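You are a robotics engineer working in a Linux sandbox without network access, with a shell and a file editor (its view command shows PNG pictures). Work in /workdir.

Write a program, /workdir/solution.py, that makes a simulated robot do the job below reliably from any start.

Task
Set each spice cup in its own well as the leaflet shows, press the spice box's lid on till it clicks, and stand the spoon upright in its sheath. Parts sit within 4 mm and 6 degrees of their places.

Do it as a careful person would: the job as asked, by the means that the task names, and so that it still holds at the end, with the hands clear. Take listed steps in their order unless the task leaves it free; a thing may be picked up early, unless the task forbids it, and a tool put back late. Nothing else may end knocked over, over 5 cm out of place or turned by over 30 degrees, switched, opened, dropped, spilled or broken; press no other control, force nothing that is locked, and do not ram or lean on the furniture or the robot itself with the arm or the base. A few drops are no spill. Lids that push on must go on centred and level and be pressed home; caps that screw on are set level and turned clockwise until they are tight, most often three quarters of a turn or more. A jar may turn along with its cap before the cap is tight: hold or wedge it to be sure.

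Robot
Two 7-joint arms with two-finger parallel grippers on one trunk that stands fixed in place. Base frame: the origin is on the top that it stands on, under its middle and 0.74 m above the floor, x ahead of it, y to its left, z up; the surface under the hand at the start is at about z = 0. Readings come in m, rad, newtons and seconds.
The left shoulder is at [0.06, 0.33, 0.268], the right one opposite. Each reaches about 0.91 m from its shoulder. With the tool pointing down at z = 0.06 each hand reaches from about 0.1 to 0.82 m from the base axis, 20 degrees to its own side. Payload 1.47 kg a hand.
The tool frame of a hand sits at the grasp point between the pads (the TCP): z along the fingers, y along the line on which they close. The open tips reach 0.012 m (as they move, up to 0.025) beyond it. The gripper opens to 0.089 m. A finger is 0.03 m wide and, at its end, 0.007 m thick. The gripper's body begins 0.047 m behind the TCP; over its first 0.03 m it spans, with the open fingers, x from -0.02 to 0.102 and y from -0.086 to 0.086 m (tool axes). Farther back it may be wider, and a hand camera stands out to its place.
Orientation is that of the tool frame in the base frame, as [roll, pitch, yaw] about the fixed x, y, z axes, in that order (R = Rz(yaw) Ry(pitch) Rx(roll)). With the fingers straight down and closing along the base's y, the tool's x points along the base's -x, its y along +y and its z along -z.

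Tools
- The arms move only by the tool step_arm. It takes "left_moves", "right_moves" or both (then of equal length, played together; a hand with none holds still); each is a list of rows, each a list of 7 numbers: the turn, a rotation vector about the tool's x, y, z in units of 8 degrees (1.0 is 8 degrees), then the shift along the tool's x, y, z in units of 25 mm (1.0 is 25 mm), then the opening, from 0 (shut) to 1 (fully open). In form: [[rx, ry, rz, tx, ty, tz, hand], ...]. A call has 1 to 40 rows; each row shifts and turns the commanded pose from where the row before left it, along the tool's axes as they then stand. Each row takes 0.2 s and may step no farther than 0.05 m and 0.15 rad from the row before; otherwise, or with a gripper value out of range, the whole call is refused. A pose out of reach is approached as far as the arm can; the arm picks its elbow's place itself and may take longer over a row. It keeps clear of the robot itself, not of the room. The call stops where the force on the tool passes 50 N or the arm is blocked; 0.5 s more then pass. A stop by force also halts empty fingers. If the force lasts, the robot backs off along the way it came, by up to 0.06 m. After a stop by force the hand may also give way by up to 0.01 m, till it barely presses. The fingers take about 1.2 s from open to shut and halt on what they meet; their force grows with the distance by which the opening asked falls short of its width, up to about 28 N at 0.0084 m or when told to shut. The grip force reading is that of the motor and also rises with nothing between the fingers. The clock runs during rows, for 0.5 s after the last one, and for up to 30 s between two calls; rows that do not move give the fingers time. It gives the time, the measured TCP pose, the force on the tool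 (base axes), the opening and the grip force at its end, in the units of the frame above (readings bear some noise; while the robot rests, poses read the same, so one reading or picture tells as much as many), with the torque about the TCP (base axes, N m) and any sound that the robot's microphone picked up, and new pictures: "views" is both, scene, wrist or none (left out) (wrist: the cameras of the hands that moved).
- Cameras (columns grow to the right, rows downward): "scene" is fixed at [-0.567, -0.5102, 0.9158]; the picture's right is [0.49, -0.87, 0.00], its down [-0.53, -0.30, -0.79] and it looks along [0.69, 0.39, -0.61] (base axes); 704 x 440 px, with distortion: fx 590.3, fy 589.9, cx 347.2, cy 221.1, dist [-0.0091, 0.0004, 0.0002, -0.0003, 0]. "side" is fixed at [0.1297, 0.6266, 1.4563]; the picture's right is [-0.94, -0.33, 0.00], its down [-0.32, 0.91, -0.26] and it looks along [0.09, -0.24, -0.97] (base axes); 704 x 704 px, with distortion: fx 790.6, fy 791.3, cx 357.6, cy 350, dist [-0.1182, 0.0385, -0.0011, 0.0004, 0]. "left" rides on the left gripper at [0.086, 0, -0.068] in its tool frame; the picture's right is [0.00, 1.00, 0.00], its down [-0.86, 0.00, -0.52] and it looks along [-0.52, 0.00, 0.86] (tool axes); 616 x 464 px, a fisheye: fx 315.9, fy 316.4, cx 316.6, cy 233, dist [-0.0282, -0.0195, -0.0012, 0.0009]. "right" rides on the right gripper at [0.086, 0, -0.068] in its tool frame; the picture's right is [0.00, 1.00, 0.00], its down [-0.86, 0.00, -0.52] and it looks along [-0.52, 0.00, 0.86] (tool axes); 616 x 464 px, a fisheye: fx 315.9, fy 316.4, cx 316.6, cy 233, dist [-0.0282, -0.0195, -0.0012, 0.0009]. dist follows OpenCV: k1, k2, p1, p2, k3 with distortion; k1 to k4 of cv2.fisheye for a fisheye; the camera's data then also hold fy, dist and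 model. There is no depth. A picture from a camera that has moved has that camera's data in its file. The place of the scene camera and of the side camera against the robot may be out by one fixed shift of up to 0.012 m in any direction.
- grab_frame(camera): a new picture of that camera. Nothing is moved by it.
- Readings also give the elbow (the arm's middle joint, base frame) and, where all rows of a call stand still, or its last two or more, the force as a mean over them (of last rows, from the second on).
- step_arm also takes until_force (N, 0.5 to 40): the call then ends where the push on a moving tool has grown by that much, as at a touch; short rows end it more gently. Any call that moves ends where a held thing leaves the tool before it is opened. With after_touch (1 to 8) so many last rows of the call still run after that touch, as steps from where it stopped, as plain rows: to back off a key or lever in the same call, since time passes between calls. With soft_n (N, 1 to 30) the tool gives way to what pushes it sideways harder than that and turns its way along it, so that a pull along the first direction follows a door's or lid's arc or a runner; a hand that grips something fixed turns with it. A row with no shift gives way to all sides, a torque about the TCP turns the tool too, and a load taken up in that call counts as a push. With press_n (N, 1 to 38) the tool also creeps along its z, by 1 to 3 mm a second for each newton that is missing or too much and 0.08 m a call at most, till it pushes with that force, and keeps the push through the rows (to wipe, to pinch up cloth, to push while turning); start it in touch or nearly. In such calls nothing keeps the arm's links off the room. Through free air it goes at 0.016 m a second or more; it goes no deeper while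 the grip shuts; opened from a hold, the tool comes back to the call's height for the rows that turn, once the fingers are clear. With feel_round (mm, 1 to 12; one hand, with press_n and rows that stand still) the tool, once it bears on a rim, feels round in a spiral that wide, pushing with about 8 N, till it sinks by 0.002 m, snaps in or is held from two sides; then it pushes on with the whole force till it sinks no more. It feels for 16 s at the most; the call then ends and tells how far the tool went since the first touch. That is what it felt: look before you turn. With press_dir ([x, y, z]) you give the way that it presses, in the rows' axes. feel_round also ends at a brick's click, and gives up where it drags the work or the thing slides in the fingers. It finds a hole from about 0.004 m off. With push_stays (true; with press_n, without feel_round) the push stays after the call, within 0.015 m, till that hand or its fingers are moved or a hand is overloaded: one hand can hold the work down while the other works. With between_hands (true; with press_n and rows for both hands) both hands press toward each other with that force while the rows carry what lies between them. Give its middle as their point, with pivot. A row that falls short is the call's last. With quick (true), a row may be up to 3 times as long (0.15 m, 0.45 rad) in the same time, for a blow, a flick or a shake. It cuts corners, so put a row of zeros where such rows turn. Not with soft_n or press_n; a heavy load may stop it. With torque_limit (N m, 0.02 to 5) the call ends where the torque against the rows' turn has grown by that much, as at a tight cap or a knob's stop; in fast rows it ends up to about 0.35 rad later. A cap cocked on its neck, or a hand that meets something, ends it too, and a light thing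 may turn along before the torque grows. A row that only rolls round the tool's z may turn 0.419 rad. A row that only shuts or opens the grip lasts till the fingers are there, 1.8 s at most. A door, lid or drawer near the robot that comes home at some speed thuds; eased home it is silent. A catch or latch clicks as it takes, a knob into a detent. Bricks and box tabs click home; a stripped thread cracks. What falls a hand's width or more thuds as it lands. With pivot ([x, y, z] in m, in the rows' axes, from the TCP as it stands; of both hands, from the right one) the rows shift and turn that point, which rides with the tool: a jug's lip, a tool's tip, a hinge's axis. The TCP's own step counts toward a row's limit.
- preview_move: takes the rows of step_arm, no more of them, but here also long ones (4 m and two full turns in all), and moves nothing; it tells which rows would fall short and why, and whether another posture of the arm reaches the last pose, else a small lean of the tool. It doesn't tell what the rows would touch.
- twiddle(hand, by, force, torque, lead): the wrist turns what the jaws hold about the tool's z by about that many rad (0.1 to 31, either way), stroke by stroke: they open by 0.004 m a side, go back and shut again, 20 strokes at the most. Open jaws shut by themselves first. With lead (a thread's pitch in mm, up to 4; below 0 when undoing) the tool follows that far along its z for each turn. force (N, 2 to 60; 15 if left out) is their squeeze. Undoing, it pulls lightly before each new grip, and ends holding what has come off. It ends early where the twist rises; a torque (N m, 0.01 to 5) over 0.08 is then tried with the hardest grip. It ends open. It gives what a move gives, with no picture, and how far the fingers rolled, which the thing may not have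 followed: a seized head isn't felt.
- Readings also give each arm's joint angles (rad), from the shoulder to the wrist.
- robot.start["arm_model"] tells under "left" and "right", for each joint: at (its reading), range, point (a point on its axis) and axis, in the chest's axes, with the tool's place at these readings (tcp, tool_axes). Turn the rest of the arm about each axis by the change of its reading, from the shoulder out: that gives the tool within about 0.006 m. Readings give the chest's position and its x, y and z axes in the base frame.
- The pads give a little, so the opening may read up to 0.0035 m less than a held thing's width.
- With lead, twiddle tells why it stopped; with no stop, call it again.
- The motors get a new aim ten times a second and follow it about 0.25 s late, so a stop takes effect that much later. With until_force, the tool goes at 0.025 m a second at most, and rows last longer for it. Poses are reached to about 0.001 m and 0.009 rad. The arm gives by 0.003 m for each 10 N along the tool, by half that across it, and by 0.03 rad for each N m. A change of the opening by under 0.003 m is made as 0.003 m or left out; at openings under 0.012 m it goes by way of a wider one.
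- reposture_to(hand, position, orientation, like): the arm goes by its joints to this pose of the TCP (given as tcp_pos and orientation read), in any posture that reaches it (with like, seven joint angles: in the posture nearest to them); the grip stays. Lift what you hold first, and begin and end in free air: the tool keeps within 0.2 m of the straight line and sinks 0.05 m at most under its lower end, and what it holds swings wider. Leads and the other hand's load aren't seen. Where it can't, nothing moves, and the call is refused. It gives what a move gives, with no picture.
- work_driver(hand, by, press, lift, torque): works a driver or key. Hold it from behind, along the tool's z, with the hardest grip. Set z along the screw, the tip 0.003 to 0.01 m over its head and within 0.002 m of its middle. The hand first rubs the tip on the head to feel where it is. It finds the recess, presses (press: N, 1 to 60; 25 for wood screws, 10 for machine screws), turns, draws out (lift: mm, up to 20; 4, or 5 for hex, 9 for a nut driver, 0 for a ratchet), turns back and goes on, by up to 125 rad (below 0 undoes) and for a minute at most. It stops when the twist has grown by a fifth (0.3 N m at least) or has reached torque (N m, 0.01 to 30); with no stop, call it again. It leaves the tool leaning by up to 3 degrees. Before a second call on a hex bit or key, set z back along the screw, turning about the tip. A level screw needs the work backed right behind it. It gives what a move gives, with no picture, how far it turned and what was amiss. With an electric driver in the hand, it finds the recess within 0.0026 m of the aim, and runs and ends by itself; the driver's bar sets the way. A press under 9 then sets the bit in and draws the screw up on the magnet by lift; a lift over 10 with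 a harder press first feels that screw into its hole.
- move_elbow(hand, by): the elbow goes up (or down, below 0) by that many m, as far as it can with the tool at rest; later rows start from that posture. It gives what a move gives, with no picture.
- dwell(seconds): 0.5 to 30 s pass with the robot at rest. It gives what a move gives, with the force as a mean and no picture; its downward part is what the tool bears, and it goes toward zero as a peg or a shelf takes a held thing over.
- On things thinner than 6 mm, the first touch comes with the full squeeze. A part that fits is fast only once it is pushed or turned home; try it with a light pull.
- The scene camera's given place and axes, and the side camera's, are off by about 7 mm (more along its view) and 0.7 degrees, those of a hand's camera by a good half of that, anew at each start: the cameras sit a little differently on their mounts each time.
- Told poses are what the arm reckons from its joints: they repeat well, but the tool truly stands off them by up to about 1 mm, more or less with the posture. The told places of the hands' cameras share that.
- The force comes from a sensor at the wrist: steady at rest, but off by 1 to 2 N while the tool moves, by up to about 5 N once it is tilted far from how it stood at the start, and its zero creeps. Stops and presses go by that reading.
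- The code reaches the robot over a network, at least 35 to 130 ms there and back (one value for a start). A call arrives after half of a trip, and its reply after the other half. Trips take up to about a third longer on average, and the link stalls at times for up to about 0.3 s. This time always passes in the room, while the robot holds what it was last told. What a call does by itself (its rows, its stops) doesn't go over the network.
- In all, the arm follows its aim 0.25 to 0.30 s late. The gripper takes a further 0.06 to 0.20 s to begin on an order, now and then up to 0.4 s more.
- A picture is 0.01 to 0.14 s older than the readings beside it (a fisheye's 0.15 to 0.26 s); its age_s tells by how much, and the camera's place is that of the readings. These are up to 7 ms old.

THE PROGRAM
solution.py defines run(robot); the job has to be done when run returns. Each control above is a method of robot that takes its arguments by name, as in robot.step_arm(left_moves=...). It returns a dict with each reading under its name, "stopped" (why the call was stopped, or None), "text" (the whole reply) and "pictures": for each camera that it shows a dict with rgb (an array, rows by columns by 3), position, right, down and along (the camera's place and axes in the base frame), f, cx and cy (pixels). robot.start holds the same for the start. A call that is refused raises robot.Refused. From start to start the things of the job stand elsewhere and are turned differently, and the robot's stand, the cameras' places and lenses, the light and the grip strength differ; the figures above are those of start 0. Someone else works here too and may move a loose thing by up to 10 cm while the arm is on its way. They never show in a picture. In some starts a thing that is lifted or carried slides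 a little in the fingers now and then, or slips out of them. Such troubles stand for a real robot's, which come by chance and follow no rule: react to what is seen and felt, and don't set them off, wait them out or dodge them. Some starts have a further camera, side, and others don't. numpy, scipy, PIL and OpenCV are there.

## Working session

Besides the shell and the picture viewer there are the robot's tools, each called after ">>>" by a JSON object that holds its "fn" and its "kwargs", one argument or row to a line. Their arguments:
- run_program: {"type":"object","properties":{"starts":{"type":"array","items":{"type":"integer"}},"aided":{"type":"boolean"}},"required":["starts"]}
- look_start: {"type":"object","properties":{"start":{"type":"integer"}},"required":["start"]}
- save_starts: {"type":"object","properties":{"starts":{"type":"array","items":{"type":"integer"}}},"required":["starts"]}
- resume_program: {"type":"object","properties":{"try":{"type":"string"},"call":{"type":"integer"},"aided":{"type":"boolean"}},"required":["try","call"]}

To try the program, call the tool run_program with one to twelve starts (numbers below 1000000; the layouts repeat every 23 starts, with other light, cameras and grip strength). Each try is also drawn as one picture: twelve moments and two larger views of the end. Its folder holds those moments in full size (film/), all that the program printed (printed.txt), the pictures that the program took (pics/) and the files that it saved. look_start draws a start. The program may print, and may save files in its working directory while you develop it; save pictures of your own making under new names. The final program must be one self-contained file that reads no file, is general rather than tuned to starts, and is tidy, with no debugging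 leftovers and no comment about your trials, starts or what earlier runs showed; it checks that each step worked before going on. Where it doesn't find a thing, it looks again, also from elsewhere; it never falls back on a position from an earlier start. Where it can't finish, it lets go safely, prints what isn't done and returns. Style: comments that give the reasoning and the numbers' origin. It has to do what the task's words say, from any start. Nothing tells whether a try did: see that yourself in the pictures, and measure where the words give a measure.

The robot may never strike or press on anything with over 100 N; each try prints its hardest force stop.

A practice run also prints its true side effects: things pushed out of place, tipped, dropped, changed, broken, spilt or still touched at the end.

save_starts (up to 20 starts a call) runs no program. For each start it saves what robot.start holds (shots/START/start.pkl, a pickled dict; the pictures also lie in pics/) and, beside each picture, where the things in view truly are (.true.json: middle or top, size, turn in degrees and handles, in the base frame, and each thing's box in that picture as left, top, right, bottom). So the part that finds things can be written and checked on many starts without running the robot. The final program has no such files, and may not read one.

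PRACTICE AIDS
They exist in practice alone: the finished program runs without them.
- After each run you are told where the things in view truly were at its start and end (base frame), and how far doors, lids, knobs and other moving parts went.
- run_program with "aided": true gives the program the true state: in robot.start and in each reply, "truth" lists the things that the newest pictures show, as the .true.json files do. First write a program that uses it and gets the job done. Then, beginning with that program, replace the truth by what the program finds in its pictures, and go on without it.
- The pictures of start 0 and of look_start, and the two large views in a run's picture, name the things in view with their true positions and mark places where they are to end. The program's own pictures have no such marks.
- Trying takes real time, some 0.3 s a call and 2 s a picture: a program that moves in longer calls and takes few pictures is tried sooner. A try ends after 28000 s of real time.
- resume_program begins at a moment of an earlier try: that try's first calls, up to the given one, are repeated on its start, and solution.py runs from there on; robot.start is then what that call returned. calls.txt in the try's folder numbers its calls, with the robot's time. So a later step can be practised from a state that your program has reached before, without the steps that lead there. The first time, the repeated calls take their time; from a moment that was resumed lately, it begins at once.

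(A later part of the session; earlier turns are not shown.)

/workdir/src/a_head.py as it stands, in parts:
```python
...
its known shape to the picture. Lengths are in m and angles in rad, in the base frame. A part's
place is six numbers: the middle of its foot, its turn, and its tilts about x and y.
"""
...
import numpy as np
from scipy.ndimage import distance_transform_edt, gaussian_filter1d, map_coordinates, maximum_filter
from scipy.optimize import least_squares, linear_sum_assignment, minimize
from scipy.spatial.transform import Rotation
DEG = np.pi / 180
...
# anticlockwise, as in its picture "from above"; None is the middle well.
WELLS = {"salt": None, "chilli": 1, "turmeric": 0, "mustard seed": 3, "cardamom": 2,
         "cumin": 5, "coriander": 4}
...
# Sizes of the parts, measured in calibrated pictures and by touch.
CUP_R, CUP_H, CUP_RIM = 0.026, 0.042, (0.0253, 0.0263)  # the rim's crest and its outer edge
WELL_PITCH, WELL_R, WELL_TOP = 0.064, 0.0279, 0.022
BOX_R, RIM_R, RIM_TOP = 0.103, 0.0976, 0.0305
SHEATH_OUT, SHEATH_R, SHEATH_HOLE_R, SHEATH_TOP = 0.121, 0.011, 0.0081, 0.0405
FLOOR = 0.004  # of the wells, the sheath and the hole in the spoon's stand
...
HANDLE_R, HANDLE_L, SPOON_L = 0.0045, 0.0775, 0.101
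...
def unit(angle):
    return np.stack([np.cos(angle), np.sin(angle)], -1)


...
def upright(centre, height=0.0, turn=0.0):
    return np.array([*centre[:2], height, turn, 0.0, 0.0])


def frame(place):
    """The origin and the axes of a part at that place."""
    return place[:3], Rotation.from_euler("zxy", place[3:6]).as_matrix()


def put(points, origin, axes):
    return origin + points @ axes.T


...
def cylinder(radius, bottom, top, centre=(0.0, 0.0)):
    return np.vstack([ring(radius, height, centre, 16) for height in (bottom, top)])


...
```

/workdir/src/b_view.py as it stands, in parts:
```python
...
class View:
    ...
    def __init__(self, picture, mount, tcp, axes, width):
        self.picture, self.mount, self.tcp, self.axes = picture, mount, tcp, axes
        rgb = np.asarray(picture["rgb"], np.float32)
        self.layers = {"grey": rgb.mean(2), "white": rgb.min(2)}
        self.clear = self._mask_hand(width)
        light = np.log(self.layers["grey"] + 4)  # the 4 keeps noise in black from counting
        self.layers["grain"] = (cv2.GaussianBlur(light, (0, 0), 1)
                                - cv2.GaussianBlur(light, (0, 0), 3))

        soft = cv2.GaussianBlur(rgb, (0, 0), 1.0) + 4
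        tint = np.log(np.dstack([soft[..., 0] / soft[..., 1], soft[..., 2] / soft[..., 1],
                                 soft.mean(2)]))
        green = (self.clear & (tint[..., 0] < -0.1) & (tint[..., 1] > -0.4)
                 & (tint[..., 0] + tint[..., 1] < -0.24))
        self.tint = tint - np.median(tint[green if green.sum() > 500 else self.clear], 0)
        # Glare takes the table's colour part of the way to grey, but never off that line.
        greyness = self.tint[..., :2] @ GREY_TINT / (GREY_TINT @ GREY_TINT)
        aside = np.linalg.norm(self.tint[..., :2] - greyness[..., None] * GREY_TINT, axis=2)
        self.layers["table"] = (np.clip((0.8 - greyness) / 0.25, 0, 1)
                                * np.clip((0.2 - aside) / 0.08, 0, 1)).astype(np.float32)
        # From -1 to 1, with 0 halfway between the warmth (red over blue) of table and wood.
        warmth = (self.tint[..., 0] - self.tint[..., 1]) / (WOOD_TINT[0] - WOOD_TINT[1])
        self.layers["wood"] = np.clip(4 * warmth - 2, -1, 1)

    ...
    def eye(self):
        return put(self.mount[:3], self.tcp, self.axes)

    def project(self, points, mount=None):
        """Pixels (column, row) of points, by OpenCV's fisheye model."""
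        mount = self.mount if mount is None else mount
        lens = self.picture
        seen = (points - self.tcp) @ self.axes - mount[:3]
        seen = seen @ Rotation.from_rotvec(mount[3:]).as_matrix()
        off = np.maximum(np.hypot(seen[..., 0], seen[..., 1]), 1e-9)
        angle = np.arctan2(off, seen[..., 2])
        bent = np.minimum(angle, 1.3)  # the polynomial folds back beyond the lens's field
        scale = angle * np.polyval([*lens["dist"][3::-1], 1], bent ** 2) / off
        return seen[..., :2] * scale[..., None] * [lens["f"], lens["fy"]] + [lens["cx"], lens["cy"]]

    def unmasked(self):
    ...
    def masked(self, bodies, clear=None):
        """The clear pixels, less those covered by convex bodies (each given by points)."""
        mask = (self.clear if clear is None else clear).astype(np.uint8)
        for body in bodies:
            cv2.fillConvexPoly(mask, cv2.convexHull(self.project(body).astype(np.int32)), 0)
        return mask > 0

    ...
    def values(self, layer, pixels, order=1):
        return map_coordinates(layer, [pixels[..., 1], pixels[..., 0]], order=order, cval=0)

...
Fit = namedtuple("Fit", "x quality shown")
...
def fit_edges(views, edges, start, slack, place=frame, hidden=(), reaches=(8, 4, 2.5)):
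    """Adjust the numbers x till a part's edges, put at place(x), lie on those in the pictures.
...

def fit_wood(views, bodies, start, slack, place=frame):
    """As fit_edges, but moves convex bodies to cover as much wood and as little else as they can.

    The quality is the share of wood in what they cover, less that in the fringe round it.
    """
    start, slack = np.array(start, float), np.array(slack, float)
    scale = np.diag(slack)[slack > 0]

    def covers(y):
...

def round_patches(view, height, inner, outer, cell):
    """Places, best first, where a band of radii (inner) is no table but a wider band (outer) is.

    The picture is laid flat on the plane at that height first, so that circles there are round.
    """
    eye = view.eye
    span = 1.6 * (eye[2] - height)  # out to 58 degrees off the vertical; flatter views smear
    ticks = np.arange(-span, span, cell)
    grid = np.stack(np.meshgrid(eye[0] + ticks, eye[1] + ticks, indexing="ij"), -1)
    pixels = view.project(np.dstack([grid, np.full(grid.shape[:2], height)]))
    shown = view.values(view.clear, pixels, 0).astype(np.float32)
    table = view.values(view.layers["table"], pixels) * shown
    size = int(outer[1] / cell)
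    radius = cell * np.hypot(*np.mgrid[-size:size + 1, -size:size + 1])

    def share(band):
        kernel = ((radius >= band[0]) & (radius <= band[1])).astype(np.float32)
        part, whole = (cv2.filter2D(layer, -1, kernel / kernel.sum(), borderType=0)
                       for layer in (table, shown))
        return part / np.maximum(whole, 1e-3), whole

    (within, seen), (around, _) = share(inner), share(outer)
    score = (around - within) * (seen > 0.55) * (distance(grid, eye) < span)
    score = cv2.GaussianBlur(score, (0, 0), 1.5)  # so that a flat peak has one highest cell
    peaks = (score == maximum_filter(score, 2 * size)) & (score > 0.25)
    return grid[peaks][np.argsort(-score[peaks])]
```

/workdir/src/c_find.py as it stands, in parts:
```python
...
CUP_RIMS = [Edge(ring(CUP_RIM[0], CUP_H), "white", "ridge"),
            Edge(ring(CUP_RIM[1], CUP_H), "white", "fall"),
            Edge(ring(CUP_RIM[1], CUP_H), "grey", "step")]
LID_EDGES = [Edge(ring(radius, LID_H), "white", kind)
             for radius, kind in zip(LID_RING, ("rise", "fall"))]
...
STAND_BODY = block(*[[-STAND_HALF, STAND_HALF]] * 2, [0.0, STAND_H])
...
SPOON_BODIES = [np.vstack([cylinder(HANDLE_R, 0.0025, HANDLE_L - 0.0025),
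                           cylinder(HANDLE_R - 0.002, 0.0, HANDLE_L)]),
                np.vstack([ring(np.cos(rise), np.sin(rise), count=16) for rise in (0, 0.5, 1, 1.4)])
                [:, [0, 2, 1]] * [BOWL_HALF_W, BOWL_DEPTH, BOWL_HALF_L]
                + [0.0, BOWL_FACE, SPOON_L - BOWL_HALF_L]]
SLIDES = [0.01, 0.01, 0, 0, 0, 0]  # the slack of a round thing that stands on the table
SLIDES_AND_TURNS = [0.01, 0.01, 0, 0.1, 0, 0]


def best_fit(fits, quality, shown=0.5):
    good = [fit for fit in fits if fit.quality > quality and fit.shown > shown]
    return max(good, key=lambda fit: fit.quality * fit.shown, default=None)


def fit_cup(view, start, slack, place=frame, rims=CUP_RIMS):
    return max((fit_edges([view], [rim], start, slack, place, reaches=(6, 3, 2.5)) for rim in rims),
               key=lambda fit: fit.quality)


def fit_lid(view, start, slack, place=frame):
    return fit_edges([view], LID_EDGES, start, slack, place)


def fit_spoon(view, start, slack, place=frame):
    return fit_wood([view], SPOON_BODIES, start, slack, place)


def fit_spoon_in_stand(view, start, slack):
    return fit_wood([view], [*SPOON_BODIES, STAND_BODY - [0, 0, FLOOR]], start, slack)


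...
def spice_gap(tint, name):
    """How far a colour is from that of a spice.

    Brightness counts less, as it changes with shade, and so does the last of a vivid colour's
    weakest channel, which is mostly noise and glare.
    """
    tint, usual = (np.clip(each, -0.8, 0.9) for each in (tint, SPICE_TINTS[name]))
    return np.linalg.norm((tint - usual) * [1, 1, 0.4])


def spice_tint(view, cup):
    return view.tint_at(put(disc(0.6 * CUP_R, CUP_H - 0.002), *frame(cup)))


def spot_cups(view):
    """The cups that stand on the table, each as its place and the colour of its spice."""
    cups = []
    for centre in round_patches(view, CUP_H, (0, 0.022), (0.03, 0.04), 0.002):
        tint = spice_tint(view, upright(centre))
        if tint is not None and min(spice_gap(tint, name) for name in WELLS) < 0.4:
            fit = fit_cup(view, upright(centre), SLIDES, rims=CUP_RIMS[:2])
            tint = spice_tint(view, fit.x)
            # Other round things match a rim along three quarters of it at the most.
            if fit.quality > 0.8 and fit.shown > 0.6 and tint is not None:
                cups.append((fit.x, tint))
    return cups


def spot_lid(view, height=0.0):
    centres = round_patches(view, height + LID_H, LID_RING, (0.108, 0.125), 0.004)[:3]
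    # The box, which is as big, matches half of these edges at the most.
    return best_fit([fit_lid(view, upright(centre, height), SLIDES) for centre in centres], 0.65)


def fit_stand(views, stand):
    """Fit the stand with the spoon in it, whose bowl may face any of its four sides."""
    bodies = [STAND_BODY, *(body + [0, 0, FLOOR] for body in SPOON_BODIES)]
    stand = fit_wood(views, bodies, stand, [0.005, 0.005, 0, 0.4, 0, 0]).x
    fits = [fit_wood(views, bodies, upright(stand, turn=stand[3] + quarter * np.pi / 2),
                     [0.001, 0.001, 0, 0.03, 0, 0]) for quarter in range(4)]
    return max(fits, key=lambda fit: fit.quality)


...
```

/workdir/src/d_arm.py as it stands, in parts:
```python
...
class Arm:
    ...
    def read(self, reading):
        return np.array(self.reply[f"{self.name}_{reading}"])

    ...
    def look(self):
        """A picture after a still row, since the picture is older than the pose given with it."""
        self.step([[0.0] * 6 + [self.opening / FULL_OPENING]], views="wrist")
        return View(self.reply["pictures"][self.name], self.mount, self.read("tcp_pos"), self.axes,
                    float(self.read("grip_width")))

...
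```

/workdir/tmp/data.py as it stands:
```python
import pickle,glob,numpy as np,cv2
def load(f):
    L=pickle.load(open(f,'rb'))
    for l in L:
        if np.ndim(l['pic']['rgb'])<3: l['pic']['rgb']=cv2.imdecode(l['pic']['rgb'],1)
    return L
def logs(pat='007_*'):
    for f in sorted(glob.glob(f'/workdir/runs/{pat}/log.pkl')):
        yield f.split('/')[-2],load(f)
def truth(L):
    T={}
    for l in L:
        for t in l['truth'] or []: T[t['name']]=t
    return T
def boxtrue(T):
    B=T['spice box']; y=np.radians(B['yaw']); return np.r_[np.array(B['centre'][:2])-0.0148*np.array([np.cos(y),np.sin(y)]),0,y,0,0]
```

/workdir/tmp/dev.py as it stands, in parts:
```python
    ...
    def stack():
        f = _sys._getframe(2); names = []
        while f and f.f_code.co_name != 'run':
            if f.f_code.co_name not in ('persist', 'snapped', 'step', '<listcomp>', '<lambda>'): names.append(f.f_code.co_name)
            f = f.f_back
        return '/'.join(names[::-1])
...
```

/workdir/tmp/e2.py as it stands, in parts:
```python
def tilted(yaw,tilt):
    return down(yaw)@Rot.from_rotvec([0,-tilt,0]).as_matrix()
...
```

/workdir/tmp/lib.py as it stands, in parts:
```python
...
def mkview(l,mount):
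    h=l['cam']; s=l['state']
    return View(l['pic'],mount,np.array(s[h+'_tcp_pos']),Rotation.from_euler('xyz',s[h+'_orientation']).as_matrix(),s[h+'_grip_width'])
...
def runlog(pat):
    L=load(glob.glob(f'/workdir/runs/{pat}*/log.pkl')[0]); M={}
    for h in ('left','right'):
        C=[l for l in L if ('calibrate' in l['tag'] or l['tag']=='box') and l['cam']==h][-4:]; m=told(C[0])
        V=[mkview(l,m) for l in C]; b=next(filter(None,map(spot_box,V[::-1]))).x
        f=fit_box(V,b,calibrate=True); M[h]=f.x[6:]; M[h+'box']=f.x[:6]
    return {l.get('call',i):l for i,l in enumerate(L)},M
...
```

```bash
cd /workdir && cp -r src src_v1 && python - <<'P'
import re
def sub(f,a,b,n=1):
    s=open(f).read(); assert s.count(a)>=1,(f,a); assert n==0 or s.count(a)==n,(f,a,s.count(a)); open(f,'w').write(s.replace(a,b))
A='src/a_head.py'
sub(A,'''from scipy.ndimage import distance_transform_edt, gaussian_filter1d, map_coordinates, maximum_filter
''','''from scipy import ndimage
''')
for f in ('src/b_view.py','src/c_find.py','src/e_table.py'):
    s=open(f).read(); s=re.sub(r'\b(distance_transform_edt|gaussian_filter1d|map_coordinates|maximum_filter)\(',r'ndimage.\1(',s); open(f,'w').write(s)
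sub(A,"place is six numbers: the middle of its foot, its turn, and its tilts about x and y.","place is six numbers: the middle of its foot, its turn, and its tilt as a rotation vector's x and y.")
sub(A,'''def frame(place):
    """The origin and the axes of a part at that place."""
    return place[:3], Rotation.from_euler("zxy", place[3:6]).as_matrix()
''','''def tilted(foot, axis, turn=0.0):
    """The place of a part whose own z points along the axis."""
    hinge = unit(np.arctan2(axis[0], -axis[1]))
    return np.array([*foot, turn, *(hinge * np.arctan2(np.hypot(*axis[:2]), axis[2]))])


def frame(place):
    """The origin and the axes of a part at that place."""
    tilt, turn = Rotation.from_rotvec([[*place[4:6], 0], [0, 0, place[3]]]).as_matrix()
    return place[:3], tilt @ turn


def tilt_of(place):
    return np.hypot(*place[4:6])


def tilts_for(place, yaw):
    """How far a part is tilted toward the direction yaw, and how far to the right of that."""
    axis = frame(place)[1][:, 2]
    return (np.arctan2(axis[:2] @ unit(yaw), axis[2]),
            np.arcsin(np.clip(axis[:2] @ unit(yaw - np.pi / 2), -1, 1)))
''')
sub(A,"CUP_R, CUP_H, CUP_RIM = 0.026, 0.042, (0.0253, 0.0263)  # the rim's crest and its outer edge\n",
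      "CUP_R, CUP_H, CUP_RIM = 0.026, 0.042, (0.0253, 0.0263)  # the rim's crest and its outer edge\nSPICE_R = 0.024\n")

B='src/b_view.py'
sub(B,'''    def project(self, points, mount=None):
        """Pixels (column, row) of points, by OpenCV's fisheye model."""
        mount = self.mount if mount is None else mount
        lens = self.picture
        seen = (points - self.tcp) @ self.axes - mount[:3]
        seen = seen @ Rotation.from_rotvec(mount[3:]).as_matrix()
        off = np.maximum(np.hypot(seen[..., 0], seen[..., 1]), 1e-9)
        angle = np.arctan2(off, seen[..., 2])
        bent = np.minimum(angle, 1.3)  # the polynomial folds back beyond the lens's field
        scale = angle * np.polyval([*lens["dist"][3::-1], 1], bent ** 2) / off
        return seen[..., :2] * scale[..., None] * [lens["f"], lens["fy"]] + [lens["cx"], lens["cy"]]
''','''    def _bend(self, angle):
        """OpenCV's fisheye model, whose polynomial would fold back beyond the lens's field."""
        return angle * np.polyval([*self.picture["dist"][3::-1], 1], np.minimum(angle, 1.3) ** 2)

    def project(self, points, mount=None):
        """Pixels (column, row) of points."""
        mount = self.mount if mount is None else mount
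        seen = (points - self.tcp) @ self.axes - mount[:3]
        seen = seen @ Rotation.from_rotvec(mount[3:]).as_matrix()
        off = np.maximum(np.hypot(seen[..., 0], seen[..., 1]), 1e-9)
        scale = self._bend(np.arctan2(off, seen[..., 2])) / off
        return seen[..., :2] * scale[..., None] * self.focal + self.centre

    def rays(self, pixels):
        """The directions in which pixels look."""
        flat = (pixels - self.centre) / self.focal
        off, angles = np.maximum(np.linalg.norm(flat, axis=1), 1e-9), np.linspace(0, 1.3, 200)
        angle = np.interp(off, self._bend(angles), angles)
        seen = np.c_[flat * (np.sin(angle) / off)[:, None], np.cos(angle)]
        return Rotation.from_rotvec(self.mount[3:]).apply(seen) @ self.axes.T
''')
sub(B,'''        rgb = np.asarray(picture["rgb"], np.float32)
''','''        self.focal, self.centre = (picture["f"], picture["fy"]), (picture["cx"], picture["cy"])
        rgb = np.asarray(picture["rgb"], np.float32)
''')
sub(B,'''        lens = self.picture
        inside = np.hypot(columns - lens["cx"], rows - lens["cy"]) < 0.96 * lens["f"]
        inside &= rows < lens["cy"] + 0.56 * lens["f"]  # the hand's body fills the rest
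''','''        right, down = (columns - self.centre[0]) / self.focal[0], (rows - self.centre[1]) / self.focal[1]
        inside = (np.hypot(right, down) < 0.96) & (down < 0.56)  # the hand's body fills the rest
''')
s=open(B).read()
i=s.index('def fit_wood'); j=s.index('def round_patches')
s=s[:i]+'''def fit_wood(views, bodies, starts, slack, place=frame, hidden=()):
    """As fit_edges, but moves convex bodies to cover as much wood and as little else as they can.

    It goes on from the best of the starts. The quality is the share of wood in what the bodies
    cover, less that in the fringe round it.
    """
    scale = np.diag(slack)[np.array(slack) > 0]
    woods = [view.layers["wood"] * view.masked(hidden) for view in views]

    def covers(x):
        placed = place(x)
        for view, wood in zip(views, woods):
            cover = np.zeros(wood.shape, np.uint8)
            for body in bodies:
                corners = (16 * view.project(put(body, *placed))).astype(np.int32)
                cv2.fillConvexPoly(cover, cv2.convexHull(corners), 1, shift=4)
            yield wood, cover

    def gain(x):
        return sum(cv2.mean(wood, cover)[0] * cv2.countNonZero(cover) for wood, cover in covers(x))

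    start, y = max(starts, key=gain), np.zeros(len(scale))
    for size in (1.0, 0.25):
        simplex = np.vstack([y, y + size * np.eye(len(y))])
        # Going as far as the slack costs as much as ten pixels.
        y = minimize(lambda y: 10 * y @ y - gain(start + y @ scale), y, method="Nelder-Mead",
                     options={"initial_simplex": simplex, "xatol": 0.01, "fatol": 1}).x
    inside, outside = [], []
    for wood, cover in covers(start + y @ scale):
        inside.extend(wood[cover > 0])
        outside.extend(wood[cv2.dilate(cover, np.ones((9, 9))) > cv2.dilate(cover, None)])
    shares = [np.sum(np.greater(each, 0)) / max(np.count_nonzero(each), 1)
              for each in (inside, outside)]
    return Fit(start + y @ scale, shares[0] - shares[1],
               np.count_nonzero(inside) / max(len(inside), 1))


'''+s[j:]
open(B,'w').write(s)

C='src/c_find.py'
sub(C,'''def fit_cup(view, start, slack, place=frame, rims=CUP_RIMS):
    return max((fit_edges([view], [rim], start, slack, place, reaches=(6, 3, 2.5)) for rim in rims),
               key=lambda fit: fit.quality)


def fit_lid(view, start, slack, place=frame):
    return fit_edges([view], LID_EDGES, start, slack, place)


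def fit_spoon(view, start, slack, place=frame):
    return fit_wood([view], SPOON_BODIES, start, slack, place)


def fit_spoon_in_stand(view, start, slack):
    return fit_wood([view], [*SPOON_BODIES, STAND_BODY - [0, 0, FLOOR]], start, slack)
''','''def fit_cup(views, start, slack, place=frame, hidden=(), rims=CUP_RIMS):
    return max((fit_edges(views, [rim], start, slack, place, hidden, (6, 3, 2.5)) for rim in rims),
               key=lambda fit: fit.quality)


def fit_lid(views, start, slack, place=frame, hidden=()):
    return fit_edges(views, LID_EDGES, start, slack, place, hidden)


def fit_spoon(views, start, slack, place=frame, hidden=()):
    return fit_wood(views, SPOON_BODIES, [start], slack, place, hidden)
''')
sub(C,"SLIDES_AND_TURNS = [0.01, 0.01, 0, 0.1, 0, 0]\n","SLIDES_AND_TURNS = [0.01, 0.01, 0, 0.1, 0, 0]\nTUMBLES = [0.01, 0.01, 0.01, 0, 0.2, 0.2]  # that of a round thing that has fallen\n")
sub(C,"return np.linalg.norm((tint - usual) * [1, 1, 0.4])","return np.linalg.norm((tint - usual) * [1, 1, 0.4], axis=-1)")
sub(C,"fit_cup(view, upright(centre), SLIDES, rims=CUP_RIMS[:2])","fit_cup([view], upright(centre), SLIDES, rims=CUP_RIMS[:2])")
sub(C,"fit_lid(view, upright(centre, height), SLIDES)","fit_lid([view], upright(centre, height), SLIDES)")
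sub(C,'''    stand = fit_wood(views, bodies, stand, [0.005, 0.005, 0, 0.4, 0, 0]).x
    fits = [fit_wood(views, bodies, upright(stand, turn=stand[3] + quarter * np.pi / 2),
''','''    stand = fit_wood(views, bodies, [stand], [0.005, 0.005, 0, 0.4, 0, 0]).x
    fits = [fit_wood(views, bodies, [upright(stand, turn=stand[3] + quarter * np.pi / 2)],
''')
open(C,'a').write('''

def guess_fallen_cups(view, name, hidden):
    """Places for a cup whose mouth is one of the patches of the spice's colour.

    A disc's outline tells its distance and its slant, but not to which side it slants.
    """
    spice = ndimage.binary_opening((spice_gap(view.tint, name) < 0.3) & view.masked(hidden))
    labels, _ = ndimage.label(spice)
    for label in np.flatnonzero(np.bincount(labels[spice]) > 100):
        rays = view.rays(np.argwhere(labels == label)[:, ::-1])
        sight = rays.sum(0) / np.linalg.norm(rays.sum(0))
        spread, ways = np.linalg.eigh(np.cov(rays.T))
        mouth = view.eye + sight * SPICE_R / (2 * np.sqrt(spread[2]))
        slant = np.arccos(np.sqrt(spread[1] / spread[2]))
        if 0 < mouth[2] < 0.12 and slant < 75 * DEG:
            for side in (1, -1):
                axis = side * np.sin(slant) * ways[:, 1] - np.cos(slant) * sight
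                yield tilted(mouth - CUP_H * axis, axis)


def spot_fallen_cup(views, name, hidden):
    fits = []
    for place in (each for view in views for each in guess_fallen_cups(view, name, hidden)):
        foot, axes = frame(place)
        sights = np.array([view.eye for view in views]) - foot - CUP_H * axes[:, 2]
        facing = sights @ axes[:, 2] / np.linalg.norm(sights, axis=1) > np.cos(75 * DEG)
        seeing = [view for view, faces in zip(views, facing) if faces]
        fit = fit_cup(seeing, place, TUMBLES, hidden=hidden)
        tints = [tint for view in seeing if (tint := spice_tint(view, fit.x)) is not None]
        lowest = put(cylinder(CUP_R, 0, CUP_H), *frame(fit.x))[:, 2].min()
        if tints and spice_gap(np.median(tints, 0), name) < 0.4 and -0.01 < lowest < 0.06:
            fits.append(fit._replace(shown=fit.shown * len(seeing)))
    print("fallen cup", [(round(f.quality, 2), round(f.shown, 2), round(tilt_of(f.x) / DEG)) for f in fits])  # DEV
    return best_fit(fits, 0.6)


def spot_fallen_lid(views, near):
    """A lid comes down about where it was let go, but one side may stay up on the box."""
    axes = [(0, 0, 1), *((*(0.22 * unit(side * 60 * DEG)), 1) for side in range(6))]
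    fits = [fit_edges(views, LID_EDGES, tilted([*near[:2], 0.02], axis), TUMBLES,
                      reaches=(30, 20, 10, 5, 2.5)) for axis in axes]
    print("fallen lid", [(round(f.quality, 2), round(f.shown, 2), round(tilt_of(f.x) / DEG)) for f in fits])  # DEV
    return best_fit(fits, 0.6, 0.3)


def spot_fallen_spoon(views, near, hidden):
    """Keep the cells of space that are wood from all sides, and fit the spoon along their length."""
    ticks, heights = np.arange(-0.12, 0.12, 0.003), np.arange(0.002, 0.115, 0.003)
    cells = np.stack(np.meshgrid(near[0] + ticks, near[1] + ticks, heights), -1)
    wood = np.array([view.values(view.layers["wood"] * view.masked(hidden), view.project(cells), 0)
                     for view in views])
    solid = (wood.min(0) >= 0) & ((wood > 0).sum(0) >= 3)
    labels, _ = ndimage.label(solid, np.ones((3, 3, 3)))
    fits = []
    for label in np.flatnonzero(np.bincount(labels[solid], minlength=1) > 40):
        lump = cells[labels == label]
        middle, length = lump.mean(0), np.linalg.eigh(np.cov(lump.T))[1][:, 2]
        # The bowl is never down in a hole, so the foot is reckoned from its end.
        starts = [tilted(middle + (((lump - middle) @ axis).max() - SPOON_L) * axis, axis, turn)
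                  for axis in (length, -length) for turn in np.arange(0, 360, 30) * DEG]
        fits.append(fit_wood(views, SPOON_BODIES, starts, [0.003] * 3 + [0.3, 0.05, 0.05],
                             hidden=hidden))
    print("fallen spoon", [(round(f.quality, 2), round(f.shown, 2), round(tilt_of(f.x) / DEG)) for f in fits])  # DEV
    return best_fit(fits, 0.65, 0.3)
''')
P
cd tmp && cat > t1.py <<'P'
from lib import *
import time
for run,calls in (('016_start21',(189,191,193,227,229)),('013_start4',(133,135,137))):
    L,M=runlog(run)
    V=[mkview(L[c],M[L[c]['cam']]) for c in calls]
    t=[t for t in L[calls[0]]['truth'] if t['name'].startswith('must')][0]
    t0=time.time(); f=spot_fallen_cup(V,'mustard seed',[]); print(time.time()-t0)
    if f: print(f, put(np.array([0,0,.021]),*frame(f.x)), tilt_of(f.x)/DEG, t['centre'],t['tilt'])
P
python t1.py
```

```text
fallen cup [(np.float64(0.4), np.float64(3.36), 64), (np.float64(0.52), np.float64(3.36), 71), (np.float64(0.28), np.float64(2.0), 60), (np.float64(0.34), np.float64(3.0), 70), (np.float64(0.49), np.float64(1.0), 31), (np.float64(0.62), np.float64(0.89), 35), (np.float64(0.44), np.float64(2.7), 104), (np.float64(0.87), np.float64(2.0), 87), (np.float64(0.26), np.float64(4.0), 57), (np.float64(0.64), np.float64(1.0), 111), (np.float64(0.38), np.float64(4.0), 26), (np.float64(0.45), np.float64(1.0), 112), (np.float64(0.27), np.float64(4.0), 43), (np.float64(0.49), np.float64(0.79), 9), (np.float64(0.53), np.float64(0.72), 102), (np.float64(0.86), np.float64(2.0), 87)]
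3.3088219165802
Fit(x=array([ 0.3219,  0.3666,  0.0292,  0.    , -1.4802,  0.3537]), quality=np.float64(0.8666666666666667), shown=np.float64(2.0)) [0.3268 0.387  0.0302] 87.19938622936108 [0.327, 0.386, 0.026] 88
fallen cup [(np.float64(0.38), np.float64(3.0), 66), (np.float64(0.4), np.float64(3.0), 43), (np.float64(0.55), np.float64(2.0), 80), (np.float64(0.96), np.float64(2.0), 53), (np.float64(0.67), np.float64(1.0), 49), (np.float64(0.43), np.float64(3.0), 56), (np.float64(0.78), np.float64(0.49), 32), (np.float64(0.48), np.float64(3.0), 120), (np.float64(0.34), np.float64(3.0), 50), (np.float64(0.96), np.float64(2.0), 53)]
1.927943229675293
Fit(x=array([ 0.3014,  0.2616,  0.0168,  0.    ,  0.8903, -0.2579]), quality=np.float64(0.9555555555555556), shown=np.float64(2.0)) [0.2968 0.2455 0.0294] 53.10726122918804 [0.297, 0.245, 0.03] 53
```

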